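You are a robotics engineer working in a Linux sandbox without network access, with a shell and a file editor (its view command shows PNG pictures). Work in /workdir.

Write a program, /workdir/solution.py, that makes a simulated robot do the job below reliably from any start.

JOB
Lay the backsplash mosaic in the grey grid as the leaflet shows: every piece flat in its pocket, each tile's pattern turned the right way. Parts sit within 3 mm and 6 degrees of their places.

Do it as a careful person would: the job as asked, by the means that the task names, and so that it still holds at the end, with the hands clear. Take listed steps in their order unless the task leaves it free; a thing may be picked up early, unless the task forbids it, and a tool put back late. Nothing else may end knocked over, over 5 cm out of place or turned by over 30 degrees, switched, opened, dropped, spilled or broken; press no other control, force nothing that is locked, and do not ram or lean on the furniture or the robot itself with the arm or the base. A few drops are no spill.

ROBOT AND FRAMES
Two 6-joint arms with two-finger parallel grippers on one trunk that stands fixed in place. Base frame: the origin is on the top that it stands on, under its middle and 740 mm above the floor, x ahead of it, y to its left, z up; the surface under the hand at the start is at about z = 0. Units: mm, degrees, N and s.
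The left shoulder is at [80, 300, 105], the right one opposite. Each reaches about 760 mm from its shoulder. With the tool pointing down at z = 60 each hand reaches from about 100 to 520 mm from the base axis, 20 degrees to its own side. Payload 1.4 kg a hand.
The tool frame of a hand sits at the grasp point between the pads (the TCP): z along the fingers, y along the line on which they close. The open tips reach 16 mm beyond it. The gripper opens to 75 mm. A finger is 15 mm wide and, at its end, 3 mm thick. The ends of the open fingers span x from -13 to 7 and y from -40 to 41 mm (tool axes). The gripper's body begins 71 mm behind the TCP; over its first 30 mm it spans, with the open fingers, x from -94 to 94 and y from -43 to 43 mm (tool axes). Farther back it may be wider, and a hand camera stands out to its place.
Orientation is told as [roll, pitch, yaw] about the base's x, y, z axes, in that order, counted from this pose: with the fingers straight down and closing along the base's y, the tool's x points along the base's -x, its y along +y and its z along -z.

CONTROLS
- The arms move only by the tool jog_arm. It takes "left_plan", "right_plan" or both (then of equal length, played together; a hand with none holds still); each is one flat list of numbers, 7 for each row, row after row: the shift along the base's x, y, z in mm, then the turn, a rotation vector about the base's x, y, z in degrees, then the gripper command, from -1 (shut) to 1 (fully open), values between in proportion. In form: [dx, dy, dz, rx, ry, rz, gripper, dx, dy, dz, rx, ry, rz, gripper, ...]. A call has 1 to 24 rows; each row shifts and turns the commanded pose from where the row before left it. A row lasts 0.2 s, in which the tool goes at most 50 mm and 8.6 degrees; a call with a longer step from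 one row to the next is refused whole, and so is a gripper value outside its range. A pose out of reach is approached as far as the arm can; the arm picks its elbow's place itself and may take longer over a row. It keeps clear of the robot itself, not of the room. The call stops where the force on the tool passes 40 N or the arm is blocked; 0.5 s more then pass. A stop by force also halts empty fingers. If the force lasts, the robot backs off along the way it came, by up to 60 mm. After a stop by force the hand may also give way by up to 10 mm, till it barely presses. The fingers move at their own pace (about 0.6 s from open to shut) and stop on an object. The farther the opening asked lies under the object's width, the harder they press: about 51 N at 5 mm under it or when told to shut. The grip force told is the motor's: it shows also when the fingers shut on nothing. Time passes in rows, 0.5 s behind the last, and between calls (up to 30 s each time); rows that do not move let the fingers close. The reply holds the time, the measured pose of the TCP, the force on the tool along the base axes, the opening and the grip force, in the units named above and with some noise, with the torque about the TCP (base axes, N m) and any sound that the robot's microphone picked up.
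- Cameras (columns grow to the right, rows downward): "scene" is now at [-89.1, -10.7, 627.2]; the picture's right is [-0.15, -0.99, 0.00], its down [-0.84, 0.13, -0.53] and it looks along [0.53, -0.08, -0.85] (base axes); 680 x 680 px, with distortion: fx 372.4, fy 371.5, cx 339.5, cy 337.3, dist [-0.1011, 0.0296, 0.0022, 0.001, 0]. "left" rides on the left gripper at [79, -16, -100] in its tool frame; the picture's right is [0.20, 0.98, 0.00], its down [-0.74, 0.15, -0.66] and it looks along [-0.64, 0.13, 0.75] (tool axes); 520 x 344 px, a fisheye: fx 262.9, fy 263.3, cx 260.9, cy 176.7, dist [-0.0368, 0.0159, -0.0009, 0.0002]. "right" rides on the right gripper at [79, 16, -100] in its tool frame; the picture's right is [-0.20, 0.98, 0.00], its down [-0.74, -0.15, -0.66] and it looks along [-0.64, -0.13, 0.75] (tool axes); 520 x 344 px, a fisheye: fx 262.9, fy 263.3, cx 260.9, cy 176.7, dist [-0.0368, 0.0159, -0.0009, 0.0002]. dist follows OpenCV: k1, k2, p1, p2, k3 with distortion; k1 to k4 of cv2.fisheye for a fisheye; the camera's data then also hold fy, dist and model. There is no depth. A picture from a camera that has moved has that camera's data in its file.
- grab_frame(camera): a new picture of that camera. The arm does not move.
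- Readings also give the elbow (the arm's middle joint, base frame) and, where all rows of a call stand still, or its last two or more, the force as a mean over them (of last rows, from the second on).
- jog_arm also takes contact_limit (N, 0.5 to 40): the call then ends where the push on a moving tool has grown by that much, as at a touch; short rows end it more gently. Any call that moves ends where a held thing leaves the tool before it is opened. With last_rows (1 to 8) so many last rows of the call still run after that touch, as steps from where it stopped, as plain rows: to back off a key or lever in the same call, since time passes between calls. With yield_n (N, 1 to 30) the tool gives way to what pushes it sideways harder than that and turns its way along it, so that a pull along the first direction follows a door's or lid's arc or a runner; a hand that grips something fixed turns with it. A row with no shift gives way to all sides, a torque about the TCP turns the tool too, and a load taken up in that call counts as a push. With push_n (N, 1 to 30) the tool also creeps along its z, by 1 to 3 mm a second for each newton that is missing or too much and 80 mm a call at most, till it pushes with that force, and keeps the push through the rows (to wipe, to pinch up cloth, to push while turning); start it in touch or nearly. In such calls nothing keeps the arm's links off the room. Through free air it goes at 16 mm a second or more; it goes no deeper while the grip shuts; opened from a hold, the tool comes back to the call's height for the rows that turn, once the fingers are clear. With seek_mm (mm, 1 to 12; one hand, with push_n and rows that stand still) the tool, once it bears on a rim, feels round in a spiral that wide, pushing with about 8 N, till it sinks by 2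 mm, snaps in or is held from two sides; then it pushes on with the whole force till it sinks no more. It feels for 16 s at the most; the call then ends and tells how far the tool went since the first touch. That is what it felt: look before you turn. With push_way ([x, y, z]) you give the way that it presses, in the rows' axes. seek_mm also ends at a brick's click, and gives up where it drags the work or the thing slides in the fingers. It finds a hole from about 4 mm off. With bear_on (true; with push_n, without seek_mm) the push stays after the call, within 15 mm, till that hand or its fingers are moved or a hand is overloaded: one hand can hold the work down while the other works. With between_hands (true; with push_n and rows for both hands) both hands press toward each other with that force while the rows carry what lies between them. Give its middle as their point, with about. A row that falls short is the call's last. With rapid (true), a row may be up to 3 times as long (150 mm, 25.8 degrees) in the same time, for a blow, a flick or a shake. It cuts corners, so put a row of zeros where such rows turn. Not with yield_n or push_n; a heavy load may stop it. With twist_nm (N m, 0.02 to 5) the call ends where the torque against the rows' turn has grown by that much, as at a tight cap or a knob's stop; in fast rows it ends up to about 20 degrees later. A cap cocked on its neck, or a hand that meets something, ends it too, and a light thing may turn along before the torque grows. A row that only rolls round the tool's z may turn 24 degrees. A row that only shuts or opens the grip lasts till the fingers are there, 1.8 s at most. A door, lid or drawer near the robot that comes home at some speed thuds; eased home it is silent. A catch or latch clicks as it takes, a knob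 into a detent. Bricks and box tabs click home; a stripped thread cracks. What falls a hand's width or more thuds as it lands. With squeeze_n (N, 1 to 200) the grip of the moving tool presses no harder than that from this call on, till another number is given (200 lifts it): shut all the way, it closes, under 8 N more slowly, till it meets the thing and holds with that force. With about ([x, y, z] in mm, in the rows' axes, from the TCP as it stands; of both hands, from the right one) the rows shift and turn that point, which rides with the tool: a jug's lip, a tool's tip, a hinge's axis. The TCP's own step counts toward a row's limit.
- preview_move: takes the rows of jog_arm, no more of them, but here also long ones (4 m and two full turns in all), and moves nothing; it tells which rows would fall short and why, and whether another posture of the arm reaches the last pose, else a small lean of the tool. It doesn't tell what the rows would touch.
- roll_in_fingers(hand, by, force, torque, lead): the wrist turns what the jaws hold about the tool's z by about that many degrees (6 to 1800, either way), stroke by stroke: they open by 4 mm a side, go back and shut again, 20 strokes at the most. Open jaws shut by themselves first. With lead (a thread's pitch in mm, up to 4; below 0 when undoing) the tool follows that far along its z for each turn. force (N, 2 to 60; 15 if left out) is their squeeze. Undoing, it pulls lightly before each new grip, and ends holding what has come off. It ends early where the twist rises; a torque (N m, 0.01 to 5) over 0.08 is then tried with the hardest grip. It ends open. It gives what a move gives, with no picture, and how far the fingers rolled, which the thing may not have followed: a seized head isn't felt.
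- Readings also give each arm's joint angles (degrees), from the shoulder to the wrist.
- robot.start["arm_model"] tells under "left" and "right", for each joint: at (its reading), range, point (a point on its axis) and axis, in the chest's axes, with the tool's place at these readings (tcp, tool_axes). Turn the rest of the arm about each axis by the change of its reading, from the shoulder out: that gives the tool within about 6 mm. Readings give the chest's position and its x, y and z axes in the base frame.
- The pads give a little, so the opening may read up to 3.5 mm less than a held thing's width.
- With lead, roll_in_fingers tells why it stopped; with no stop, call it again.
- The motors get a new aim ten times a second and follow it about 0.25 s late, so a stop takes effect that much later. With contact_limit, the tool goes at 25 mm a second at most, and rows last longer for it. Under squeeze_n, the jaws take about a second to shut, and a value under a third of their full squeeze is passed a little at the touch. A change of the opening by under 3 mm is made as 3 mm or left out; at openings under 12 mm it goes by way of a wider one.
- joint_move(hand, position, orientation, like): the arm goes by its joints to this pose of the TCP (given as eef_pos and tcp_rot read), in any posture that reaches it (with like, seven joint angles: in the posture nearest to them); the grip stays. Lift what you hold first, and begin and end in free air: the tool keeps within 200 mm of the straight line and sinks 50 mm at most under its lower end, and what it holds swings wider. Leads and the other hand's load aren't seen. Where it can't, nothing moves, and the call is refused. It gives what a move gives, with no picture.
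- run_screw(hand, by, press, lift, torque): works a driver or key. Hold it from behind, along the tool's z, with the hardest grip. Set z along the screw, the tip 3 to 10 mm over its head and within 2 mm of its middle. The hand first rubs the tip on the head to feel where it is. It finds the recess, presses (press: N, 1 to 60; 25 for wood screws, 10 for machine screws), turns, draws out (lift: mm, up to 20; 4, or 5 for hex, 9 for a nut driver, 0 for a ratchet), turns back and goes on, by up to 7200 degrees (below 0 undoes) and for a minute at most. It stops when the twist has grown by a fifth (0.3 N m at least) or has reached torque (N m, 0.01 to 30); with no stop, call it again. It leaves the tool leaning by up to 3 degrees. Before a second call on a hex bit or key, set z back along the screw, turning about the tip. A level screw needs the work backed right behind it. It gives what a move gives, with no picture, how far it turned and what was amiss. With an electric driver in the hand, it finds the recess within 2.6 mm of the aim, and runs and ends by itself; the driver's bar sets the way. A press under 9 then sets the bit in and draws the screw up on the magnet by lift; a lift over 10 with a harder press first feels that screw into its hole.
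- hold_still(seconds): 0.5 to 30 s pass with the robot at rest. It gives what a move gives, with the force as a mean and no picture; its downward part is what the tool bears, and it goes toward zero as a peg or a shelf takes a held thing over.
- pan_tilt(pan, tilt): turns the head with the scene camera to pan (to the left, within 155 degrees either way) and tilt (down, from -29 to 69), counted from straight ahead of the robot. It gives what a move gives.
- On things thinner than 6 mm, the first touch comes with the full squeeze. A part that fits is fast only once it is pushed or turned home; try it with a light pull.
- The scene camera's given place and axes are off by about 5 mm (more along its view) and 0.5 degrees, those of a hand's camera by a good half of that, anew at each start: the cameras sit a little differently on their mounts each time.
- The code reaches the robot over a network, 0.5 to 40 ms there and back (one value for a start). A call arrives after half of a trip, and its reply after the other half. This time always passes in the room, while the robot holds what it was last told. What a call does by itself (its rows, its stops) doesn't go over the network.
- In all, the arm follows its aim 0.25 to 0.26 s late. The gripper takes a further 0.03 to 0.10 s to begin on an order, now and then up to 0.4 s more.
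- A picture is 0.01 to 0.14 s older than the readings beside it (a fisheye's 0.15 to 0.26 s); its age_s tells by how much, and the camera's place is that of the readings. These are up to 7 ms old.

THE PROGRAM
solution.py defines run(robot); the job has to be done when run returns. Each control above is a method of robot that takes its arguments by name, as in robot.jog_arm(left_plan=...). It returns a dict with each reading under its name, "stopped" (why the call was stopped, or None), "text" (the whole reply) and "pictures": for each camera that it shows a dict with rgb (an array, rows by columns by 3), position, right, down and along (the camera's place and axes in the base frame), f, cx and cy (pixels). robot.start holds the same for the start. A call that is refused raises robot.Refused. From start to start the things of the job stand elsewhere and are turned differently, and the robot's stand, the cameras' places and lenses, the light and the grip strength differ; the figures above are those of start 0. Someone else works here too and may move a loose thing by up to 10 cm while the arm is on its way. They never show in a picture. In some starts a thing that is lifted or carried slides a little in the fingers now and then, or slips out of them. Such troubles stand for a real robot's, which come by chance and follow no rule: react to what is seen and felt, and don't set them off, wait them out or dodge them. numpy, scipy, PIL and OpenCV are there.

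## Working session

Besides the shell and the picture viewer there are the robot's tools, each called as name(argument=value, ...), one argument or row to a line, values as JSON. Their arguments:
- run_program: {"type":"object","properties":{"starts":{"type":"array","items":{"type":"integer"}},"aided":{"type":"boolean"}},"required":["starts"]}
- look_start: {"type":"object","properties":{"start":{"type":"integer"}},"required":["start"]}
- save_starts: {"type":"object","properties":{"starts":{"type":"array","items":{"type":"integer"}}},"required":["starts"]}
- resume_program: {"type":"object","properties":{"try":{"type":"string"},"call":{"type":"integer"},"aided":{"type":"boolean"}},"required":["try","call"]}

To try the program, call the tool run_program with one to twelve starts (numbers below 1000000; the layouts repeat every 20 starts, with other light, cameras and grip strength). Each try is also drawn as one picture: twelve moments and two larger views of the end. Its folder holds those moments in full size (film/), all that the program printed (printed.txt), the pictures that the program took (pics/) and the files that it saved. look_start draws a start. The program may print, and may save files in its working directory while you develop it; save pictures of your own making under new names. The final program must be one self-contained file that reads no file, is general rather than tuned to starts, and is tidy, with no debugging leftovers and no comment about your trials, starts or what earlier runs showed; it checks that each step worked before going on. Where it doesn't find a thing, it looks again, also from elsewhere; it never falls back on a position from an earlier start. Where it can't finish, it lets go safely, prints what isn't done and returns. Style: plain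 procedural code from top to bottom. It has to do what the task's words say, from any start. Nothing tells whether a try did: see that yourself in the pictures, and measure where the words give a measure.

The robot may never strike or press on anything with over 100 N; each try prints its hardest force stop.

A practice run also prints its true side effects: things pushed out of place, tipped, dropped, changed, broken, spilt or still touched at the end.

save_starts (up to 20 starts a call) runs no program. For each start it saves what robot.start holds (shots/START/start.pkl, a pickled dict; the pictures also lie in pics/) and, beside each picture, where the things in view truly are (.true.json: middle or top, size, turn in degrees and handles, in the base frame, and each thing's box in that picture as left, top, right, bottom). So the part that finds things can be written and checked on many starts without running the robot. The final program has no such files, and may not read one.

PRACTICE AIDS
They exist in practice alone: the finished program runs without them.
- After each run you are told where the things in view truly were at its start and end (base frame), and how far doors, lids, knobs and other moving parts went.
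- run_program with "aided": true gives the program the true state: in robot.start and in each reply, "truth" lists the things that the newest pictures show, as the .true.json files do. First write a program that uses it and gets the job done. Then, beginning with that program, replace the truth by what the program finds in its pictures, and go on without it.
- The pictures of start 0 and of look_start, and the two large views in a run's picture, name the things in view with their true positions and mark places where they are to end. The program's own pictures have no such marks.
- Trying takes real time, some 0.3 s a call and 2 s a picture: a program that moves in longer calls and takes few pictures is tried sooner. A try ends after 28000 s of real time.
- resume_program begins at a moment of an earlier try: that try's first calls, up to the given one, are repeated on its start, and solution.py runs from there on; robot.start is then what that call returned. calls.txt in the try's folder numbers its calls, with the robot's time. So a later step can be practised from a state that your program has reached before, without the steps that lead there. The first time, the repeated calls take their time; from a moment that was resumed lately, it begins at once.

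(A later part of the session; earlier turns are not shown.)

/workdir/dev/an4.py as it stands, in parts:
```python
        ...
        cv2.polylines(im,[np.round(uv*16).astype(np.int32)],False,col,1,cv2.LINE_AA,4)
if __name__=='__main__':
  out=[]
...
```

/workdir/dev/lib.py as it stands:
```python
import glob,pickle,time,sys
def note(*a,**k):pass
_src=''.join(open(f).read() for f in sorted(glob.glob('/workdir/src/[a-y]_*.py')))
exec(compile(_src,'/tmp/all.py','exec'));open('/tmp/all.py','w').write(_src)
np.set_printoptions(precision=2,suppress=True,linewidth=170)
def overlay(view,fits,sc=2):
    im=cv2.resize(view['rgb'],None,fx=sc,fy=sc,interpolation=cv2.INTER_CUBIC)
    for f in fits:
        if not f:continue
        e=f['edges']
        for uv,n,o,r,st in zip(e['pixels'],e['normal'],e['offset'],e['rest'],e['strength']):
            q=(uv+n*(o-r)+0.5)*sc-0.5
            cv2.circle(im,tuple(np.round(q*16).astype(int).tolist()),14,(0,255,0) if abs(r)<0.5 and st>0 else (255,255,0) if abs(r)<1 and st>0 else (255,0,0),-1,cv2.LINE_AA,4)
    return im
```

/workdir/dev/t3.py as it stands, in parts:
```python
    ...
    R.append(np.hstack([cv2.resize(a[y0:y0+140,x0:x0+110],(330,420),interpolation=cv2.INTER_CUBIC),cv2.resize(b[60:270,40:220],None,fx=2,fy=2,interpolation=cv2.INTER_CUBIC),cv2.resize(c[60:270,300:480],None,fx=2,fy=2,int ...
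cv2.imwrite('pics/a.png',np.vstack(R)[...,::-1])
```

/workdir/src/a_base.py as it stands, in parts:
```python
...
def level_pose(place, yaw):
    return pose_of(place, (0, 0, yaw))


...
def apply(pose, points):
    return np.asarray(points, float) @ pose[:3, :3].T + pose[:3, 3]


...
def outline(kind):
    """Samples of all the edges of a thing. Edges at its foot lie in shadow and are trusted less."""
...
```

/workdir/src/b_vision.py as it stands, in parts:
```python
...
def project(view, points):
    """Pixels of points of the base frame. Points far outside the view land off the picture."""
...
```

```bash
        print(traceback.format_exc())
    print('real', round(time.time() - t), 'cpu', round(time.process_time() - c))
    pickle.dump(NOTES, open('notes.pkl', 'wb'))
EOF
cat > dev/build.py <<'EOF'
import glob,sys,re
src=''.join(open(f).read() for f in sorted(glob.glob('/workdir/src/[a-y]_*.py')))
if sys.argv[1]=='clean':
    src=''.join(l for l in src.splitlines(True) if '# DEBUG' not in l)
else:
    src+=open('/workdir/dev/debug_head.py').read()+'VERBOSE=0\nLIMIT=20\n'+'\n'.join(sys.argv[2:])+'\n'
compile(src,'x','exec');open('/workdir/solution.py','w').write(src)
EOF
python3 dev/t2.py | grep -E "long|short"
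cat > dev/t4.py <<'EOF'
import sys;sys.path.insert(0,'dev')
from lib import *
import lib;lib.VERBOSE=0
for s in (0,1,2):
  d=pickle.load(open(f'shots/{s}/start.pkl','rb'))
  import json
  truth=json.load(open(glob.glob(f'shots/{s}/pics/*scene.true.json')[0]))
  truth=truth['things'] if isinstance(truth,dict) else truth
  arms=[make_arm(d,n) for n in('left','right')]
  for a in arms:a['ready']=True
  c={0:(285,-65),1:(285,-165),2:(335,-115)}[s]
  grid=level_pose((*c,FLOOR),0);job=dict(arms=arms,things=[dict(kind='grid',pose=grid,pocket=None)])
  for k,dx,dy,yaw in [('blue',-105,190,-93),('yellow',-20,190,0),('blue',65,190,88),('blue',-105,270,183),('yellow',-20,270,-89),('red',65,270,0),('blue',-105,-190,-92),('green',-20,-190,89),('green',65,-190,-87),('yellow',-105,-270,180),('red',-20,-270,93),('yellow',65,-270,180),('short',0,345,0),('short',0,-345,0),('long',0,395,0),('long',0,-395,0),('corner',135,-122,20),('corner',130,186,50),('corner',118,291,0),('corner',170,-279,70)]:
    job['things'].append(dict(kind=k,pocket=None,pose=level_pose((c[0]+dx,c[1]+dy,SIZE[k][2]+(BOARD if k=='corner' else STAND)),yaw)))
  job['pockets']=[dict(kind=kind,name=f'{kind} {x} {y}',piece=None,pose=grid@level_pose((x,y,SIZE[kind][2]),yaw)) for step in STEPS for kind,x,y,yaw in step]
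  t=time.time()
  for p in job['pockets']:
    pl=plans_for(job,p)
    if not pl:print(p['name'],None);continue
    pl=pl[0];print(p['name'],pl['tag'],pl['piece']['pose'][:2,3],round(release_height(job,pl['piece'],pl['target']@pl['grip']),1))
    pl['piece'].update(pocket=p,pose=pl['target']);p['piece']=pl['piece']
  print(time.time()-t)
EOF
python3 dev/t4.py
```

```text
   long 0.80 0.79 0.53 0.53 | 0.68 0.67
   short 0.80 0.80 0.64 0.62 0.36! | 0.75 0.69
   long 0.80 0.77 0.52 0.51 | 0.68 0.63
   short 0.81 0.79 0.61 0.56 | 0.75 0.72
   long 0.70 0.68 0.63 0.63 0.36 | 0.66 0.63
   short 0.76 0.73 0.62 0.61 | 0.69 0.64
blue 52 78 ('left', 0, 180, 0, np.float64(1.9)) [350. 125.] 0.8
yellow 52 26 ('right', 0, 270, 0, np.float64(3.6)) [ 180. -335.] 0.8
yellow 52 -26 ('right', 0, 270, 0, np.float64(2.9)) [ 350. -335.] 4.8
blue 52 -78 ('right', 0, 270, 0, np.float64(3.7)) [180. 125.] 4.8
green 0 78 ('right', 0, 0, 0, np.float64(2.1)) [ 265. -255.] 0.8
red 0 26 ('left', 0, 90, 0, np.float64(4.1)) [350. 205.] 4.8
red 0 -26 ('right', 0, 0, 0, np.float64(3.4)) [ 265. -335.] 4.8
green 0 -78 ('right', 0, 180, 0, np.float64(2.8)) [ 350. -255.] 4.8
blue -52 78 ('left', 0, 90, 0, np.float64(2.1)) [180. 205.] 0.8
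yellow -52 26 ('left', 0, 90, 0, np.float64(2.9)) [265. 205.] 4.8
yellow -52 -26 ('left', 0, 0, 0, np.float64(3.7)) [265. 125.] 4.8
blue -52 -78 ('right', 0, 90, 0, np.float64(3.7)) [ 180. -255.] 4.8
short 0 114 ('left', 0, 0, 0, np.float64(1.7)) [285. 280.] 1.3
short 0 -114 ('right', 0, 0, 0, np.float64(1.6)) [ 285. -410.] 1.3
long 88 0 ('right', -7, 0, 0, np.float64(3.0)) [ 285. -460.] 1.8
long -88 0 ('left', -7, 0, 180, np.float64(3.3)) [285. 330.] 1.8
corner 88 114 ('left', 0, 0, 270, np.float64(2.8)) [415. 121.] 2.3
corner 88 -114 ('right', -14, 270, -270, np.float64(5.9)) [ 455. -344.] 3.3
corner -88 114 ('left', 0, 270, 0, np.float64(1.9)) [403. 226.] 2.3
corner -88 -114 ('right', 0, 270, -270, np.float64(2.5)) [ 420. -187.] 2.3
8.94376802444458
blue 52 78 ('right', 0, 180, 0, np.float64(2.4)) [180. 105.] 0.8
yellow 52 26 ('right', 0, 180, 0, np.float64(2.5)) [ 350. -435.] 4.8
yellow 52 -26 ('right', 0, 0, 0, np.float64(1.7)) [265.  25.] 0.8
blue 52 -78 ('right', -7, 0, 0, np.float64(3.3)) [350.  25.] 0.8
green 0 78 ('right', 0, 0, 0, np.float64(1.4)) [ 350. -355.] 0.8
red 0 26 ('left', 7, 0, 0, np.float64(9.1)) [350. 105.] 5.3
red 0 -26 ('right', 0, 270, 0, np.float64(4.5)) [ 265. -435.] 4.8
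green 0 -78 ('right', 0, 270, 0, np.float64(3.2)) [ 265. -355.] 4.8
blue -52 78 ('right', 0, 90, 0, np.float64(1.5)) [180.  25.] 0.8
yellow -52 26 ('right', -7, 180, 0, np.float64(5.9)) [265. 105.] 5.3
yellow -52 -26 ('right', 0, 90, 0, np.float64(3.5)) [ 180. -435.] 4.8
blue -52 -78 ('right', 0, 90, 0, np.float64(4.2)) [ 180. -355.] 4.8
short 0 114 ('left', -7, 0, 0, np.float64(3.3)) [285. 180.] 1.8
short 0 -114 ('right', 0, 0, 0, np.float64(1.6)) [ 285. -510.] 1.3
long 88 0 ('right', 0, 0, 0, np.float64(1.9)) [ 285. -560.] 1.3
long -88 0 ('left', -22, 0, 180, np.float64(14.1)) [285. 230.] 2.9
corner 88 114 ('right', -14, 0, 0, np.float64(6.9)) [415.  21.] 3.3
corner 88 -114 ('right', -14, 270, -270, np.float64(6.0)) [ 455. -444.] 3.3
corner -88 114 ('left', 0, 270, -270, np.float64(2.3)) [403. 126.] 2.3
corner -88 -114 ('right', 0, 270, -270, np.float64(2.7)) [ 420. -287.] 2.3
8.755047798156738
blue 52 78 ('left', -14, 180, 0, np.float64(6.2)) [400.  75.] 0.8
yellow 52 26 ('right', 0, 270, 0, np.float64(2.0)) [ 400. -385.] 0.8
yellow 52 -26 ('right', -7, 0, 0, np.float64(4.3)) [315.  75.] 0.8
blue 52 -78 ('right', 0, 0, 0, np.float64(2.4)) [ 230. -305.] 0.8
green 0 78 ('right', 0, 0, 0, np.float64(1.7)) [ 400. -305.] 0.8
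red 0 26 ('right', 0, 270, 0, np.float64(2.6)) [ 315. -385.] 4.8
red 0 -26 ('left', -22, 270, 0, np.float64(14.2)) [400. 155.] 6.4
green 0 -78 ('right', 0, 270, 0, np.float64(2.7)) [ 315. -305.] 4.8
blue -52 78 ('left', 0, 90, 0, np.float64(2.1)) [230. 155.] 0.8
yellow -52 26 ('left', -7, 90, 0, np.float64(4.8)) [315. 155.] 5.3
yellow -52 -26 ('right', 0, 90, 0, np.float64(3.2)) [ 230. -385.] 4.8
blue -52 -78 ('right', 0, 90, 0, np.float64(3.4)) [230.  75.] 4.8
short 0 114 ('left', -7, 0, 0, np.float64(3.0)) [335. 230.] 1.8
short 0 -114 ('right', 0, 0, 0, np.float64(1.5)) [ 335. -460.] 1.3
long 88 0 ('right', 0, 0, 180, np.float64(3.1)) [ 335. -510.] 1.3
long -88 0 ('left', -14, 0, 180, np.float64(10.6)) [335. 280.] 2.3
corner 88 114 ('left', -14, 270, -270, np.float64(7.5)) [465.  71.] 3.3
corner 88 -114 ('right', -14, 270, -270, np.float64(6.2)) [ 505. -394.] 3.3
corner -88 114 ('left', 0, 270, -270, np.float64(2.5)) [453. 176.] 2.3
corner -88 -114 ('right', 0, 270, -270, np.float64(2.7)) [ 470. -237.] 2.3
8.501661539077759
```

```bash
cd /workdir && python3 dev/build.py debug VERBOSE=1 LIMIT=3
```

```text
(no output)
```

run_program(
  starts=[0],
)

```text
start 0: the program ran to its end; ended at 263 s after 181 calls; force stops 0; side effects: none; picture: runs/006_start0/film.png
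truly, at the start (base frame, mm): blue tile middle [180.0, 125.0, 24.0], turned -93.0 degrees; yellow tile middle [180.0, -335.0, 24.0], turned -178.0 degrees; yellow tile middle [265.0, 205.0, 24.0], turned -89.0 degrees; blue tile middle [180.0, -255.0, 24.0], turned -92.0 degrees; green tile middle [350.0, -255.0, 24.0], turned -87.0 degrees; red tile middle [265.0, -335.0, 24.0], turned 93.0 degrees; red tile middle [350.0, 205.0, 24.0], turned -2.0 degrees; green tile middle [265.0, -255.0, 24.0], turned 89.0 degrees; blue tile middle [180.0, 205.0, 24.0], turned -177.0 degrees; yellow tile middle [265.0, 125.0, 24.0], turned -1.0 degrees; yellow tile middle [350.0, -335.0, 24.0], turned 179.0 degrees; blue tile middle [350.0, 125.0, 24.0], turned 88.0 degrees; long border strip middle [285.0, 330.0, 27.0], turned 0.0 degrees; short border strip middle [285.0, 280.0, 27.0], turned 0.0 degrees; long border strip middle [285.0, -460.0, 27.0], turned 0.0 degrees; short border strip middle [285.0, -410.0, 27.0], turned 0.0 degrees
truly, at the end (base frame, mm): blue tile middle [180.0, 125.0, 24.0], turned -93.0 degrees; yellow tile middle [180.0, -335.0, 24.0], turned -178.0 degrees; yellow tile middle [337.0, -39.0, 21.0], turned 180.0 degrees; blue tile middle [180.0, -255.0, 24.0], turned -92.0 degrees; green tile middle [350.0, -255.0, 24.0], turned -87.0 degrees; red tile middle [265.0, -335.0, 24.0], turned 93.0 degrees; red tile middle [350.0, 205.0, 24.0], turned -2.0 degrees; green tile middle [265.0, -255.0, 24.0], turned 89.0 degrees; blue tile middle [180.0, 205.0, 24.0], turned -177.0 degrees; yellow tile middle [337.0, -91.0, 21.0], turned 89.0 degrees; yellow tile middle [350.0, -335.0, 24.0], turned 179.0 degrees; blue tile middle [337.0, 13.0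, 21.0], turned -180.0 degrees; long border strip middle [285.0, 330.0, 27.0], turned 0.0 degrees; short border strip middle [285.0, 280.0, 27.0], turned 0.0 degrees; long border strip middle [285.0, -460.0, 27.0], turned 0.0 degrees; short border strip middle [285.0, -410.0, 27.0], turned 0.0 degrees
01 -0.26] gap 46.8 F [-0.7, 1.0, -2.3]
   servo 14 True [0.13 0.25] [0.48 0.6 ] [12.77 12.43 12.95 12.61] 8.1
      lag [ 0.12  0.31 -0.27  0.4   0.27  0.5 ] [0 0 0 0 0 0] miss [ 1.12 -0.01  1.27 -0.04 -0.12  0.04]
      settle [ 1.12 -0.01  1.27 -0.04 -0.12  0.04]
      settle [-1.12  0.75  0.52  0.38  0.12  0.07]
      settle [ 0.28  0.14 -0.71  0.11 -0.08  0.13]
      settle [ 0.28 -0.18 -0.66 -0.13 -0.25  0.12]
     #33 grid (0.94, 431, array([-0.18, -0.1 , -0.22,  0.07, -0.01, -0.02]))
   hand 0.94 [ 0.04 -0.43  0.16 -0.04 -0.37 -0.18] gap 46.8 F [-1.1, 1.2, -0.5]
   servo 4.5 True [1.2  0.27] [1.31 0.38] [7.93 7.86 7.77 7.7 ] 8.4
      settle [ 0.31 -1.29  0.24  0.19  0.08  0.26]
      settle [-0.73  0.26  0.12  0.29  0.11  0.2 ]
      settle [-0.19 -0.01  0.54  0.22  0.03  0.17]
      settle [-0.51  0.83 -0.81  0.2   0.01  0.07]
     #34 grid (0.94, 426, array([ 0.02, -0.39,  0.47, -0.03, -0.05, -0.  ]))
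   hand 0.98 [ 0.01 -0.37  0.16 -0.04 -0.44 -0.22] gap 46.8 F [0.9, -1.1, -0.7]
   servo 4.5 True [1.08 0.53] [1.09 0.54] [7.37 7.51 7.49 7.63] 8.0
      settle [ 0.47 -1.02  0.53 -0.15 -0.17  0.03]
      settle [ 0.5  -0.66  0.47 -0.11 -0.15  0.04]
      settle [-0.45  1.27 -0.61  0.18  0.05  0.02]
      settle [ 0.59 -0.18 -1.31 -0.14 -0.19 -0.07]
     #35 grid (0.95, 422, array([ 0.26,  0.32, -0.47,  0.  , -0.03,  0.01]))
   hand 0.94 [ 0.1  -0.44  0.09 -0.15 -0.34 -0.23] gap 46.8 F [1.1, -1.2, 0.7]
   servo 4.5 True [1.32 1.49] [1.37 1.54] [7.38 7.67 7.61 7.89] 8.0
      settle [ 1.37 -1.2   0.5  -0.27 -0.34 -0.12]
      settle [-1.58  1.17 -0.42  0.42  0.12 -0.28]
      settle [-0.48  0.64 -0.35  0.24 -0.02 -0.23]
      settle [ 0.8  -1.1   1.18  0.03 -0.16 -0.22]
     #36 grid (0.95, 440, array([-0.24, -0.05,  0.06, -0.01,  0.  , -0.  ]))
   hand 0.93 [ 0.74 -0.65 -0.46 -0.44  0.92 -0.12] gap 46.8 F [-2.5, 2.4, -0.9]
   servo 4.5 True [-0.76  0.76] [0.82 0.83] [8.63 9.8  8.78 9.95] 8.2
      lag [-0.02  0.38  0.39  0.52  0.68  0.3 ] [0 0 1 1 0 0] miss [-0.58  0.13  0.34 -0.06  0.05  0.16]
      lag [-0.07  0.57  0.81  0.79  0.35  0.47] [0 0 1 1 0 0] miss [1.42 0.59 0.39 0.05 0.03 0.06]
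     #37 grid (0.98, 532, array([-0.57, -0.48,  0.11, -0.07,  0.05, -0.07]))
   SEAT 0.93 [-2.01 -1.45  5.07  0.34  1.56 -0.32] [4.28 5.58 4.56 5.87]
      lag [0.06 1.57 2.53 1.87 0.34 0.42] [0 1 1 1 0 0] miss [ 0.06 -0.94 -0.24  0.3   0.17 -0.03]
      lag [0.18 0.26 0.38 0.14 0.72 0.62] [1 1 1 1 1 1] miss [ 0.27 -0.17 -1.48 -0.08 -0.24 -0.14]
real 315 cpu 12
```

```bash
cd /workdir && grep -v -E "^      (lag|settle)|survey" runs/006_start0/printed.txt | cut -c1-170
```

```text
grid [290.94 -61.59  13.5 ] 0.28758252988352656
     #3 mount (0.96, 122, array([ 6.34, -2.44, -4.75,  0.07,  0.09, -0.  ]))
     #3 grid (0.94, 282, array([-10.31, -13.05,   2.9 ,  -2.8 ,  -1.08,  -1.56]))
     #4 grid (0.99, 297, array([-0.66, -1.84,  0.48,  0.29, -0.42, -0.08]))
     #5 grid (0.98, 360, array([ 1.54,  2.11, -0.39, -0.23, -0.08,  0.08]))
     #6 grid (0.97, 271, array([-0.86,  1.54,  0.01,  0.16, -0.02, -0.  ]))
     #7 grid (0.99, 300, array([-1.5 , -0.26,  0.33,  0.01,  0.11, -0.2 ]))
     #8 grid (0.97, 269, array([-1.46,  0.41,  0.39, -0.01,  0.15,  0.12]))
calibrated left [0, 1, 2, 3, 4, 5] 6 [-6.35  2.45  4.73 -0.07 -0.09  0.  ]
     #9 mount (0.95, 120, array([ 1.45,  1.02, -0.86,  0.04,  0.01,  0.02]))
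     #9 grid (0.98, 346, array([-3.6 , -5.39, -0.94, -1.46, -0.21,  0.65]))
     #10 grid (0.99, 316, array([-0.01,  1.9 , -0.15, -0.14,  0.05,  0.14]))
     #11 grid (0.98, 347, array([ 0.52, -1.68, -1.1 , -0.06, -0.13, -0.26]))
     #12 grid (0.99, 315, array([-0.07,  1.09,  0.37,  0.06, -0.19,  0.01]))
     #13 grid (0.97, 294, array([-1.07,  0.18,  0.37,  0.01,  0.1 ,  0.06]))
     #14 grid (0.99, 299, array([ 0.66, -1.23,  0.3 ,  0.02, -0.06, -0.14]))
calibrated right [0, 1, 2, 3, 4, 5] 6 [-1.45 -1.01  0.86 -0.04 -0.01 -0.02]
blue piece at (52, 78) ('left', 0, 180, 0, np.float64(1.7)) [356. 128.]
     #15 grid (0.99, 169, array([-1.56,  1.06, -0.98,  0.22,  0.17, -0.16]))
solution.py:314: RuntimeWarning: invalid value encountered in sqrt
  scale = np.sqrt(np.maximum(in_image, 0.15 * in_model + 1e-3) * np.maximum(in_model, 1e-3))
   locate blue 0.9 0.97 [-1.65  1.61  1.02 -0.03  0.37 -1.91]
     #16 grid (0.97, 133, array([ 0.32,  0.33,  0.5 , -0.02, -0.05, -0.01]))
   close 0.97 [-0.15  0.14 -0.21  0.02  0.19  0.15] [354.67 129.62  29.81] 0.6
     #17 grid (0.97, 182, array([ 0.13,  0.28,  0.3 , -0.03, -0.05,  0.02]))
   hand 0.99 [-0.32  0.17 -0.45 -0.04 -0.5  -0.02] gap 46.8 F [0.2, 1.1, -0.1]
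     #18 grid (0.98, 211, array([-0.34,  0.17,  0.03, -0.04,  0.01, -0.02]))
   hand 0.98 [-0.22  0.14 -0.62 -0.13 -0.28  0.03] gap 46.8 F [-2.7, 2.2, -0.9]
   servo 14 True [-0.45  0.34] [0.47 0.35] [13.36 13.09 13.43 13.16] 0.8
     #19 grid (0.98, 199, array([-0.1 ,  0.05, -0.01, -0.01,  0.03, -0.05]))
   hand 0.93 [-0.16  0.16 -0.7  -0.21 -0.19  0.02] gap 46.8 F [-1.3, 0.2, -0.9]
   servo 4.5 True [0.26 0.95] [0.26 0.95] [4.87 4.94 4.85 4.93] 0.8
     #20 grid (0.98, 201, array([ 0.05,  0.12, -0.09,  0.01,  0.01,  0.01]))
   hand 0.96 [-0.3   0.18 -0.47 -0.1  -0.31  0.02] gap 46.8 F [-0.8, 0.8, -0.7]
   servo 4.5 True [-0.17  0.3 ] [0.22 0.35] [4.05 4.29 3.98 4.22] 0.8
     #21 grid (0.97, 221, array([ 0.  ,  0.29, -0.23,  0.04,  0.01,  0.  ]))
   SEAT 0.96 [-0.6   0.28  2.87 -0.8  -0.11 -0.14] [2.58 3.25 2.5  3.16]
   preview ('right', 0, 270, 0, np.float64(3.5)) right hand would fall short: row 13 (row 13: the arm would meet the robot's body; short by 26.0 mm and 0.0 degrees; no cl
   preview ('right', 0, 270, 0, np.float64(1.9)) right hand would fall short: row 11, 12, 13 (row 11: the arm would meet the other arm; short by 55.0 mm and 11.0 degrees;
yellow piece at (52, 26) ('left', -7, 90, 0, np.float64(3.1)) [270. 205.]
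     #22 grid (0.98, 309, array([-0.37, -1.08, -0.38, -0.06,  0.06,  0.16]))
   locate yellow 0.88 0.97 [-0.7   3.77  0.53  0.25  0.25  1.68]
     #23 grid (0.98, 239, array([-0.29, -0.57,  0.34,  0.03, -0.1 ,  0.01]))
   close 0.96 [ 0.16  0.23 -0.19 -0.18  0.11 -0.33] [268.98 208.95  29.34] 0.4
     #24 grid (0.95, 348, array([ 0.48, -0.1 , -0.09, -0.06, -0.07, -0.05]))
   hand 0.98 [ 0.71 -0.2  -0.28  0.3  -0.83 -0.22] gap 46.8 F [-1.5, 3.0, -2.0]
     #25 grid (0.95, 327, array([ 0.21,  0.4 , -0.05,  0.14, -0.07, -0.06]))
   hand 0.96 [ 0.76 -0.22 -0.35  0.27 -0.68 -0.29] gap 46.8 F [-0.3, 1.2, -2.3]
   servo 14 True [-0.23  1.15] [0.26 1.18] [14.65 14.85 14.42 14.62] 0.8
     #26 grid (0.96, 323, array([-0.11,  0.04, -0.65, -0.07,  0.01,  0.05]))
   hand 0.95 [ 0.6  -0.16 -0.24  0.35 -0.55 -0.23] gap 46.8 F [-1.5, 1.2, -0.3]
   servo 4.5 True [0.   0.94] [0.03 0.96] [5.42 5.45 5.47 5.5 ] 0.8
     #27 grid (0.97, 302, array([ 0.47,  0.2 ,  0.37,  0.02,  0.02, -0.02]))
   hand 0.97 [ 0.62 -0.16 -0.33  0.31 -0.4  -0.16] gap 46.8 F [-0.4, 1.3, -1.6]
   servo 4.5 True [-0.01  0.29] [0.09 0.36] [4.27 4.23 4.29 4.24] 0.8
     #28 grid (0.97, 365, array([ 0.16, -0.35, -0.05, -0.02, -0.04, -0.1 ]))
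   SEAT 0.99 [-0.25 -0.23  2.33 -0.01  0.04 -0.12] [2.3  2.31 2.34 2.35]
   preview ('right', 0, 270, 0, np.float64(3.6)) right hand would fall short: row 11, 12, 13 (row 11: the arm would meet the other arm; short by 13.0 mm and 2.0 degrees; 
   preview ('right', 0, 270, 0, np.float64(5.2)) right hand would fall short: row 13 (row 13: the arm would meet the robot's body; short by 26.0 mm and 0.0 degrees; no cl
   preview ('right', -7, 270, 0, np.float64(4.7)) right hand would fall short: row 11, 12, 13 (row 11: the arm would meet the other arm; short by 24.0 mm and 3.0 degrees;
   preview ('right', -7, 270, 0, np.float64(6.3)) right hand would fall short: row 13 (row 13: the arm would meet the robot's body; short by 25.0 mm and 0.0 degrees; no c
   preview ('right', 7, 270, 0, np.float64(5.3)) right hand would fall short: row 11, 12, 13 (row 11: the arm would meet the other arm; short by 11.0 mm and 1.0 degrees; 
   preview ('right', 7, 270, 0, np.float64(6.8)) right hand would fall short: row 13 (row 13: the arm would meet the robot's body; short by 26.0 mm and 0.0 degrees; no cl
   preview ('right', -14, 0, 0, np.float64(7.7)) right hand would fall short: row 8, 9, 10, 11, 12, 13 (row 8: the arm would meet the other arm; short by 49.0 mm and 4.0 
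   preview ('right', -14, 270, 0, np.float64(7.9)) right hand would fall short: row 11, 12, 13 (row 11: the arm would meet the other arm; short by 38.0 mm and 5.0 degrees
yellow piece at (52, -26) ('left', -14, 270, 0, np.float64(8.9)) [268. 127.]
     #29 grid (0.97, 339, array([-0.16,  0.36,  0.6 ,  0.03,  0.19, -0.13]))
   locate yellow 0.88 0.98 [ 0.97  1.51 -0.16 -0.4  -0.3  -0.77]
     #30 grid (0.94, 276, array([-0.01, -0.01,  0.33, -0.08, -0.  , -0.06]))
   close 0.92 [-0.4   0.74  0.77 -0.2  -0.12  0.12] [269.04 129.21  29.61] 0.7
     #31 grid (0.98, 486, array([ 0.03, -0.46,  0.44, -0.01, -0.08,  0.09]))
   hand 0.9 [ 0.4  -0.62  0.2  -0.04  0.74  0.22] gap 46.8 F [-0.5, -0.4, -0.2]
     #32 grid (0.95, 452, array([ 0.24,  0.43,  0.19,  0.08, -0.03,  0.02]))
   hand 0.95 [ 0.31 -0.59 -0.09 -0.37 -0.01 -0.26] gap 46.8 F [-0.7, 1.0, -2.3]
   servo 14 True [0.13 0.25] [0.48 0.6 ] [12.77 12.43 12.95 12.61] 8.1
     #33 grid (0.94, 431, array([-0.18, -0.1 , -0.22,  0.07, -0.01, -0.02]))
   hand 0.94 [ 0.04 -0.43  0.16 -0.04 -0.37 -0.18] gap 46.8 F [-1.1, 1.2, -0.5]
   servo 4.5 True [1.2  0.27] [1.31 0.38] [7.93 7.86 7.77 7.7 ] 8.4
     #34 grid (0.94, 426, array([ 0.02, -0.39,  0.47, -0.03, -0.05, -0.  ]))
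   hand 0.98 [ 0.01 -0.37  0.16 -0.04 -0.44 -0.22] gap 46.8 F [0.9, -1.1, -0.7]
   servo 4.5 True [1.08 0.53] [1.09 0.54] [7.37 7.51 7.49 7.63] 8.0
     #35 grid (0.95, 422, array([ 0.26,  0.32, -0.47,  0.  , -0.03,  0.01]))
   hand 0.94 [ 0.1  -0.44  0.09 -0.15 -0.34 -0.23] gap 46.8 F [1.1, -1.2, 0.7]
   servo 4.5 True [1.32 1.49] [1.37 1.54] [7.38 7.67 7.61 7.89] 8.0
     #36 grid (0.95, 440, array([-0.24, -0.05,  0.06, -0.01,  0.  , -0.  ]))
   hand 0.93 [ 0.74 -0.65 -0.46 -0.44  0.92 -0.12] gap 46.8 F [-2.5, 2.4, -0.9]
   servo 4.5 True [-0.76  0.76] [0.82 0.83] [8.63 9.8  8.78 9.95] 8.2
     #37 grid (0.98, 532, array([-0.57, -0.48,  0.11, -0.07,  0.05, -0.07]))
   SEAT 0.93 [-2.01 -1.45  5.07  0.34  1.56 -0.32] [4.28 5.58 4.56 5.87]
real 315 cpu 12
```

View /workdir/runs/006_start0/film.png

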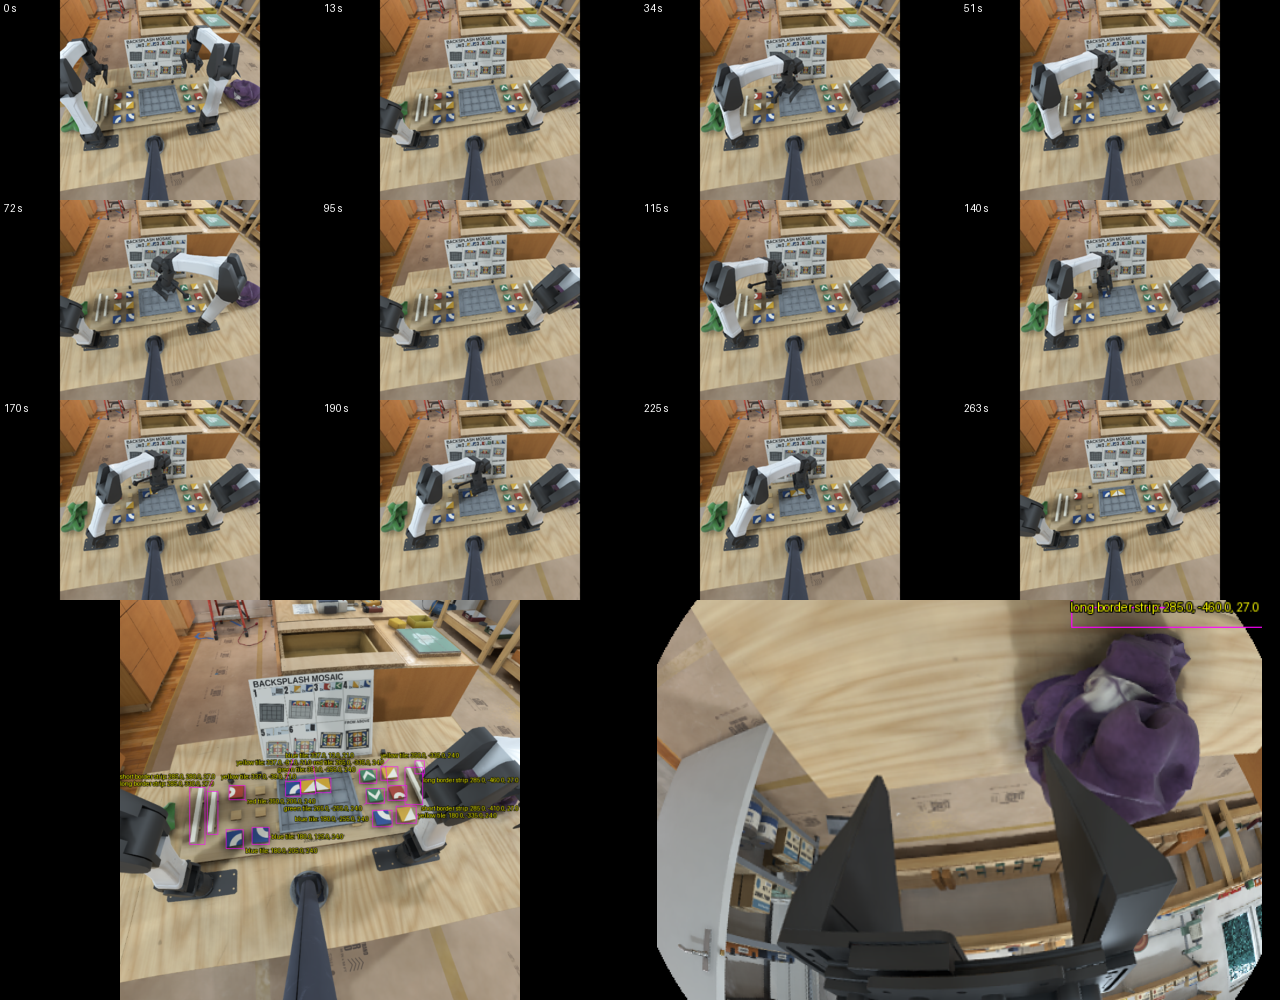

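```bash
cd /workdir && ls runs/006_start0/pics | head -8; cat > dev/show.py <<'EOF'
import sys;sys.path.insert(0,'dev')
from lib import *
def load(run):return pickle.load(open(f'{run}/notes.pkl','rb'))
def picfile(run,n):
    return sorted(f for f in glob.glob(f'{run}/pics/*.png') if not f.split('/')[-1].startswith('000'))[n-1]
def getview(run,rec):
    v=dict(rec['view']);v['rgb']=cv2.imread(picfile(run,v['number']))[...,::-1].copy();v['image']=v['rgb'].astype(np.float32);v['clear']=np.ones(v['rgb'].shape[:2],np.uint8);return v
if __name__=='__main__':
    run=sys.argv[1];N=load(run);sc=float(sys.argv[2]);ims=[]
    for a in sys.argv[3:]:
        n=int(a.rstrip('r'));R=[r for r in N if r['view'].get('number')==n]
        rgb=cv2.imread(picfile(run,n))[...,::-1].copy()
        im=overlay(dict(rgb=rgb),[] if a.endswith('r') else [r['fit'] for r in R],sc)
        if rgb.shape[0]==344:im=im[:int(250*sc)]
        cv2.putText(im,a,(5,20),0,0.7,(255,0,255),2);ims.append(im)
    c=1 if len(ims)==1 or sc>1.7 else 2 if sc>1 or len(ims)<5 else 3
    while len(ims)%c:ims.append(ims[0]*0)
    cv2.imwrite('pics/a.png',np.vstack([np.hstack(ims[i:i+c]) for i in range(0,len(ims),c)])[...,::-1])
EOF
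python3 dev/show.py runs/006_start0 1.5 20 21 35 36 37 37r
```

```text
000_left.json
000_left.png
000_right.json
000_right.png
000_scene.json
000_scene.png
007_scene.json
007_scene.png
```

View /workdir/pics/a.png

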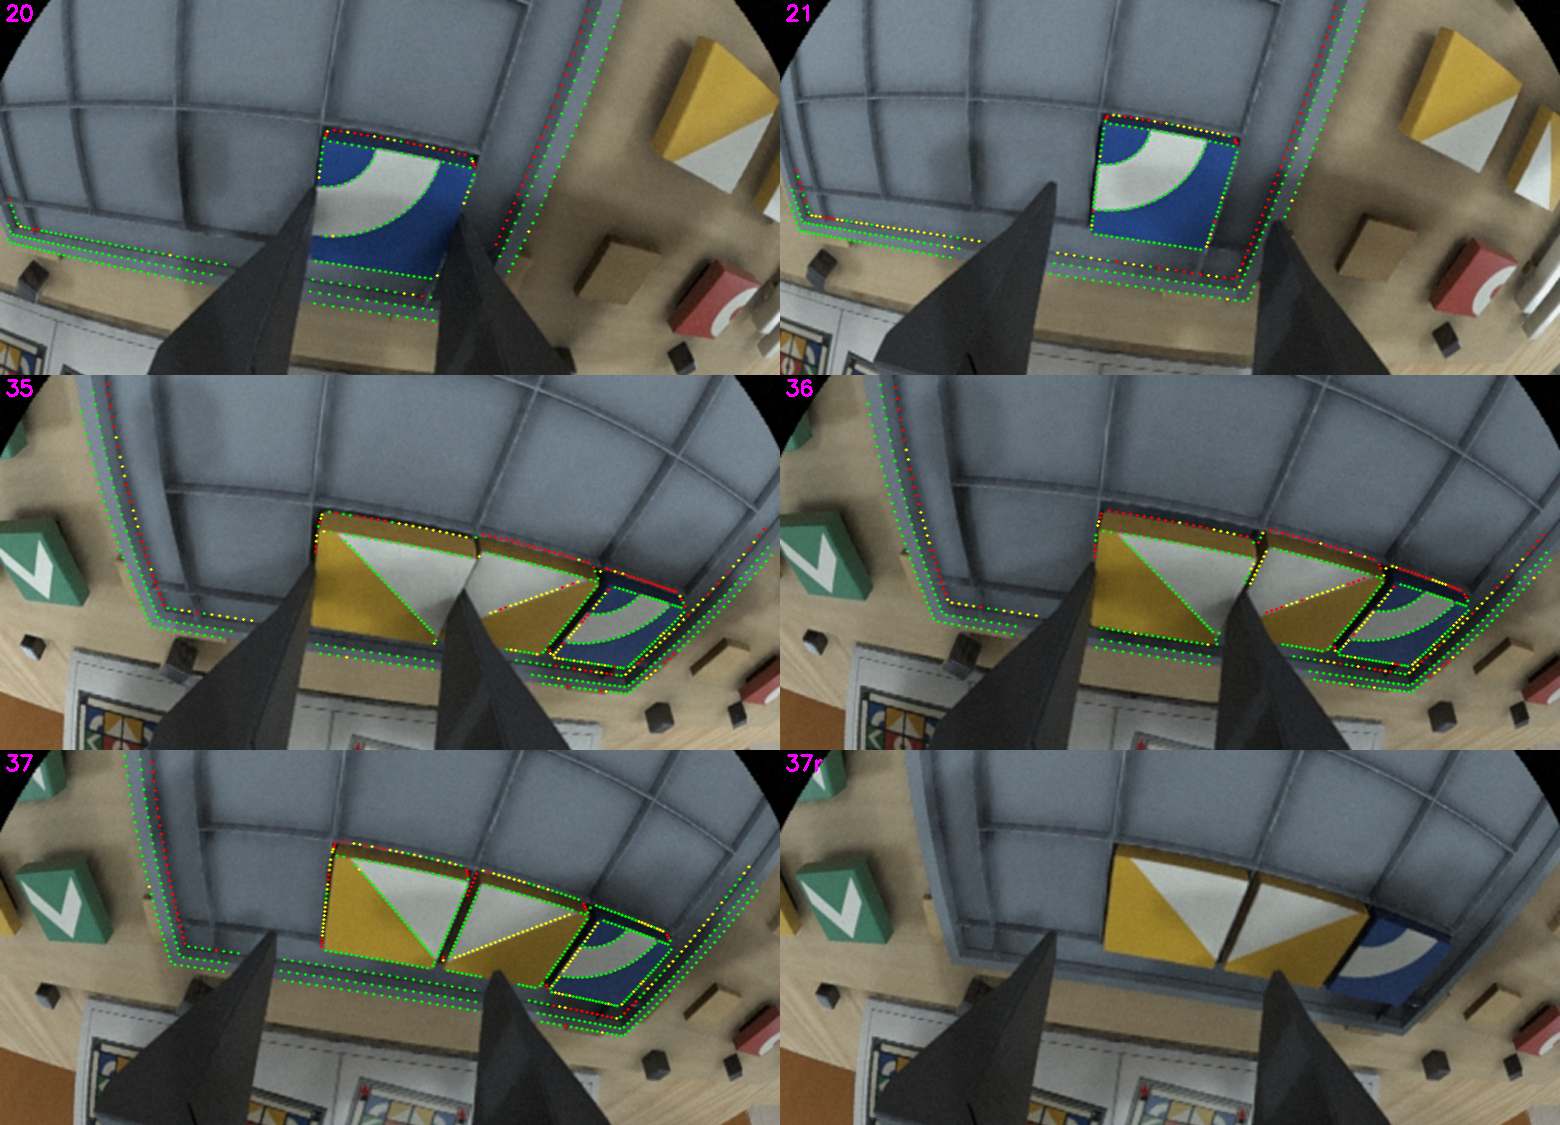

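```bash
cd /workdir && cat > dev/t5.py <<'EOF'
import sys;sys.path.insert(0,'dev')
from show import *
run='runs/006_start0';N=load(run);R=[r for r in N if r['view'].get('number')==37]
v=getview(run,R[1]);T=R[1]['things']
im=cv2.resize(v['rgb'],None,fx=5,fy=5,interpolation=cv2.INTER_CUBIC);im2=overlay(v,[R[1]['fit']],5)
tgt=T[0]['pose']@level_pose((52,-26,12.5),90)
for q in project(v,apply(tgt,outline('yellow')[:,:3])):cv2.circle(im,tuple(np.round((q+0.5)*5-0.5).astype(int).tolist()),1,(255,0,255),-1)
cv2.imwrite('pics/a.png',np.vstack([im[250:800,1000:2300],im2[250:800,1000:2300]])[...,::-1])
print(v['pose'][:3,3]-tgt[:3,3])
EOF
python3 dev/t5.py; grep -E "lag|settle" runs/006_start0/printed.txt | head -90
```

```text
[-96.85 -13.62 115.98]
      lag [ 0.17  0.09 -0.05 -0.03  0.14 -0.47] [1 1 1 0 0 0] miss [ 1.24  2.66  0.25  0.42 -0.6   0.9 ]
      lag [-0.11  0.27  0.14  0.49 -0.27  0.4 ] [1 1 1 0 0 0] miss [ 2.63 -0.06 -0.25 -0.02 -0.65  0.34]
      lag [-0.14  0.4   0.42  0.4  -0.08  0.16] [1 1 1 1 0 1] miss [ 3.34  1.2   0.48  0.3  -0.62 -0.06]
      lag [ 0.01  0.12 -0.1   0.06  0.28  0.48] [0 1 1 1 1 1] miss [-0.86  0.69 -0.28  0.25  0.23  0.04]
      lag [ 0.03  0.2  -0.1  -0.01  0.52  0.62] [1 0 0 0 1 1] miss [ 1.75 -2.69  0.53 -0.61 -0.4  -0.21]
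      lag [0.03 0.42 0.43 0.63 0.48 0.62] [0 1 1 1 1 1] miss [ 0.46 -0.01  0.49  0.09 -0.01  0.21]
      lag [-0.03  0.2   0.13  0.26  0.53  0.67] [1 1 1 1 1 1] miss [ 0.34 -0.31  0.36 -0.32  0.02 -0.26]
      lag [ 0.04  0.23 -0.07  0.28  0.24  0.56] [1 1 1 0 1 1] miss [ 0.48 -1.42  0.3  -0.29 -0.09  0.14]
      lag [0.04 0.03 0.06 0.25 0.47 0.49] [0 0 0 0 0 0] miss [ 0.07  0.49  0.89 -0.06 -0.17  0.01]
      lag [0.07 0.22 0.07 0.6  0.41 0.61] [1 1 0 0 1 1] miss [-0.18 -0.46 -0.31 -0.16  0.05 -0.13]
      lag [-0.    0.03  0.04  0.31 -0.2   0.66] [1 1 1 0 0 1] miss [ 2.32 -1.31  0.91 -0.29 -0.81 -0.36]
      lag [ 0.05  0.24 -0.01  0.24  0.37  0.43] [0 1 1 0 1 1] miss [ 0.   -0.3  -0.01  0.04  0.2  -0.08]
      lag [ 0.17 -0.21  0.04  0.55  0.62  0.39] [1 0 1 1 1 1] miss [-0.7  -0.3   2.83  0.41 -0.24 -0.14]
      lag [0.14 0.07 0.03 0.63 0.66 0.85] [0 1 1 1 1 1] miss [-0.77 -0.56  0.69 -0.2  -0.07 -0.34]
      lag [ 0.19 -0.06 -0.1   0.45  0.29  0.46] [1 1 0 1 1 1] miss [-0.53  0.03  0.39  0.15 -0.04  0.36]
      lag [-0.03  0.13 -0.02  0.68  0.51  0.57] [1 1 1 1 1 1] miss [-0.53 -0.38 -0.51 -0.27  0.29 -0.09]
      lag [ 0.33  0.16 -0.03 -0.33  0.5   0.78] [1 1 0 0 1 1] miss [-0.81 -3.36  0.5  -0.68 -0.05  0.05]
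      lag [0.1  0.25 0.07 0.13 0.48 0.56] [1 1 1 0 0 1] miss [ 0.91 -0.7   0.06 -0.09 -0.25 -0.16]
      lag [0.09 0.21 0.18 0.58 0.35 0.53] [0 0 1 1 0 1] miss [-0.45  0.3  -0.42  0.03  0.06  0.01]
      lag [-0.02  0.69 -0.49  0.06  0.54  0.61] [0 0 1 1 0 0] miss [ 0.42 -0.54 -1.06  0.18  0.29  0.09]
      settle [ 0.42 -0.54 -1.06  0.18  0.29  0.09]
      settle [-0.35  0.23  1.21 -0.3  -0.01 -0.  ]
      settle [ 0.41 -0.18 -1.18 -0.18  0.14  0.02]
      settle [ 0.59 -0.41  0.74 -0.41 -0.16 -0.06]
      lag [0.05 0.24 0.11 0.33 0.3  0.58] [0 1 1 1 0 0] miss [-0.01  0.02  1.83  0.02 -0.27  0.05]
      lag [-0.01  0.27 -0.03  0.21  0.12  0.63] [0 0 0 0 0 1] miss [-0.1  -0.58 -0.36 -0.24  0.17  0.25]
      lag [0.14 0.16 0.25 0.43 0.68 0.29] [0 0 1 1 0 0] miss [-0.39  0.79  0.24  0.02  0.06 -0.29]
      settle [-0.39  0.79  0.24  0.02  0.06 -0.29]
      settle [-0.08  0.43  0.9   0.24 -0.24 -0.45]
      settle [ 0.57 -0.26 -0.03  0.37 -0.02  0.2 ]
      settle [ 0.39 -0.48 -0.81 -0.03  0.31  0.37]
      lag [ 0.08  0.15 -0.22  0.16  0.61  0.37] [0 0 1 1 0 0] miss [-0.3  -0.09  0.25 -0.08  0.1  -0.01]
      settle [-0.3  -0.09  0.25 -0.08  0.1  -0.01]
      settle [-0.41  0.02  0.18 -0.07  0.12 -0.02]
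      settle [-0.08  0.29 -0.53 -0.01  0.18  0.05]
      settle [ 0.89  0.22  0.55  0.05 -0.07  0.05]
      settle [ 0.26  0.91 -0.4   0.09  0.02  0.01]
      settle [-0.42 -0.67  0.03  0.01 -0.07 -0.23]
      settle [-0.8   0.72 -0.99  0.19  0.12 -0.12]
      settle [ 0.22  0.17  0.36  0.14 -0.07 -0.11]
      lag [ 0.12  0.81 -0.3  -0.06  0.5   0.48] [0 0 0 0 0 0] miss [ 0.56 -0.56 -1.35  0.05  0.04 -0.14]
      lag [ 0.1  -0.12  0.71  0.7   0.28  0.42] [0 0 1 1 0 0] miss [ 0.8  -1.94  3.52 -0.68 -0.24  0.01]
      lag [0.1  0.11 0.38 0.3  0.44 0.48] [0 0 1 1 0 0] miss [ 0.42 -0.12 -0.03 -0.15 -0.26 -0.03]
      lag [-0.01  0.12  0.5   0.47  0.22  0.51] [0 0 1 1 0 0] miss [-0.22 -0.2   0.72 -0.09  0.1   0.01]
      lag [-0.05  0.25  0.25 -0.51  0.37  0.41] [1 1 1 0 0 1] miss [ 2.46 -1.56 -1.49 -0.3  -0.71 -0.07]
      lag [0.07 0.35 0.08 0.45 0.32 0.4 ] [0 1 1 1 0 1] miss [-1.63  1.01  0.33  0.19  0.54  0.01]
      lag [-0.09  0.47 -0.06  0.33  0.77  0.6 ] [0 0 1 1 0 0] miss [-0.    0.01 -0.23 -0.04  0.3   0.02]
      settle [-0.    0.01 -0.23 -0.04  0.3   0.02]
      lag [-0.02  0.09  0.1   0.25  0.12  0.5 ] [0 1 1 1 0 0] miss [-0.1  -0.76 -0.22 -0.1  -0.09 -0.19]
      lag [ 0.1   0.16 -0.02 -0.    0.28  0.46] [1 1 1 1 1 1] miss [ 0.87 -0.73  0.53 -0.19 -0.37 -0.04]
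      lag [0.07 0.21 0.25 0.61 0.44 0.42] [0 0 1 1 0 0] miss [-0.52  0.71 -0.91  0.15  0.2  -0.01]
      settle [-0.52  0.71 -0.91  0.15  0.2  -0.01]
      settle [-0.17  0.27  1.14  0.09  0.15 -0.  ]
      settle [ 1.67 -2.19  1.84 -0.59 -0.37 -0.01]
      settle [-1.39  1.81 -1.58  0.32  0.38  0.01]
      lag [ 0.08  0.52 -0.25  0.17  0.5   0.68] [0 0 1 1 0 0] miss [ 0.31 -0.6  -0.06 -0.14 -0.02 -0.15]
      settle [ 0.31 -0.6  -0.06 -0.14 -0.02 -0.15]
      settle [ 0.1  -0.21  0.57 -0.13 -0.06 -0.14]
      settle [-0.6   0.65 -0.82  0.14 -0.01 -0.19]
      settle [ 0.56 -1.04  1.13 -0.02 -0.13 -0.2 ]
      settle [-0.03  0.92 -0.96  0.04 -0.06  0.06]
      settle [-0.85  1.55 -1.86  0.19  0.08  0.27]
      settle [ 0.19 -1.1   1.32 -0.17 -0.26  0.2 ]
      settle [ 0.38  0.2   0.33 -0.   -0.13  0.28]
      lag [ 0.04 -0.29 -0.24  0.3   0.52  0.61] [0 0 0 0 0 0] miss [ 0.33 -0.84 -1.49  0.02  0.07  0.1 ]
      lag [ 0.1   0.01 -0.    0.08  0.31  0.38] [0 0 1 1 0 0] miss [ 0.08 -0.07 -0.34 -0.2  -0.13  0.03]
      lag [-0.06  0.06  0.51  0.46  0.4   0.46] [0 0 1 1 0 0] miss [ 0.6  -0.43  2.47 -0.2  -0.05  0.04]
      lag [0.11 0.57 0.88 0.72 0.43 0.3 ] [0 0 1 1 0 0] miss [-0.13 -0.66  1.77 -0.12 -0.05  0.11]
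      lag [ 0.02  0.09  0.22 -0.54  0.43  0.62] [1 1 1 0 1 1] miss [ 2.01 -2.02 -1.86 -0.44 -0.51 -0.25]
      lag [0.14 0.16 0.38 0.85 0.6  0.77] [0 1 1 1 0 1] miss [-1.25  1.2   0.    0.    0.22 -0.1 ]
      lag [ 0.05  0.43 -0.14  0.4   0.31  0.67] [0 0 1 1 0 0] miss [ 0.31 -0.77  0.58 -0.02  0.14  0.1 ]
      settle [ 0.31 -0.77  0.58 -0.02  0.14  0.1 ]
      settle [ 0.43 -0.08  0.    0.04  0.12 -0.17]
      settle [ 0.44 -0.01  0.15  0.03  0.11 -0.14]
      settle [-0.56 -0.04  0.48  0.1   0.18 -0.28]
      lag [-0.02  0.33  0.03  0.2   0.18  0.6 ] [0 1 1 1 0 0] miss [-0.41  0.87 -0.23  0.43 -0.04 -0.06]
      lag [0.02 0.66 0.73 0.43 0.46 0.54] [1 1 1 1 1 1] miss [ 1.47 -1.41 -0.22 -0.13 -0.13  0.14]
      lag [ 0.17 -0.15 -0.81 -0.02  0.78  0.69] [0 0 1 1 0 0] miss [-0.32 -0.13  0.81  0.2  -0.22  0.06]
      settle [-0.32 -0.13  0.81  0.2  -0.22  0.06]
      settle [-0.81  1.33 -1.67  0.24  0.29  0.06]
      settle [ 0.19  0.48 -0.43 -0.17  0.33  0.14]
      settle [-0.03 -0.91  0.72 -0.54  0.06 -0.19]
      lag [ 0.12  0.31 -0.27  0.4   0.27  0.5 ] [0 0 0 0 0 0] miss [ 1.12 -0.01  1.27 -0.04 -0.12  0.04]
      settle [ 1.12 -0.01  1.27 -0.04 -0.12  0.04]
      settle [-1.12  0.75  0.52  0.38  0.12  0.07]
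      settle [ 0.28  0.14 -0.71  0.11 -0.08  0.13]
      settle [ 0.28 -0.18 -0.66 -0.13 -0.25  0.12]
      settle [ 0.31 -1.29  0.24  0.19  0.08  0.26]
      settle [-0.73  0.26  0.12  0.29  0.11  0.2 ]
      settle [-0.19 -0.01  0.54  0.22  0.03  0.17]
```

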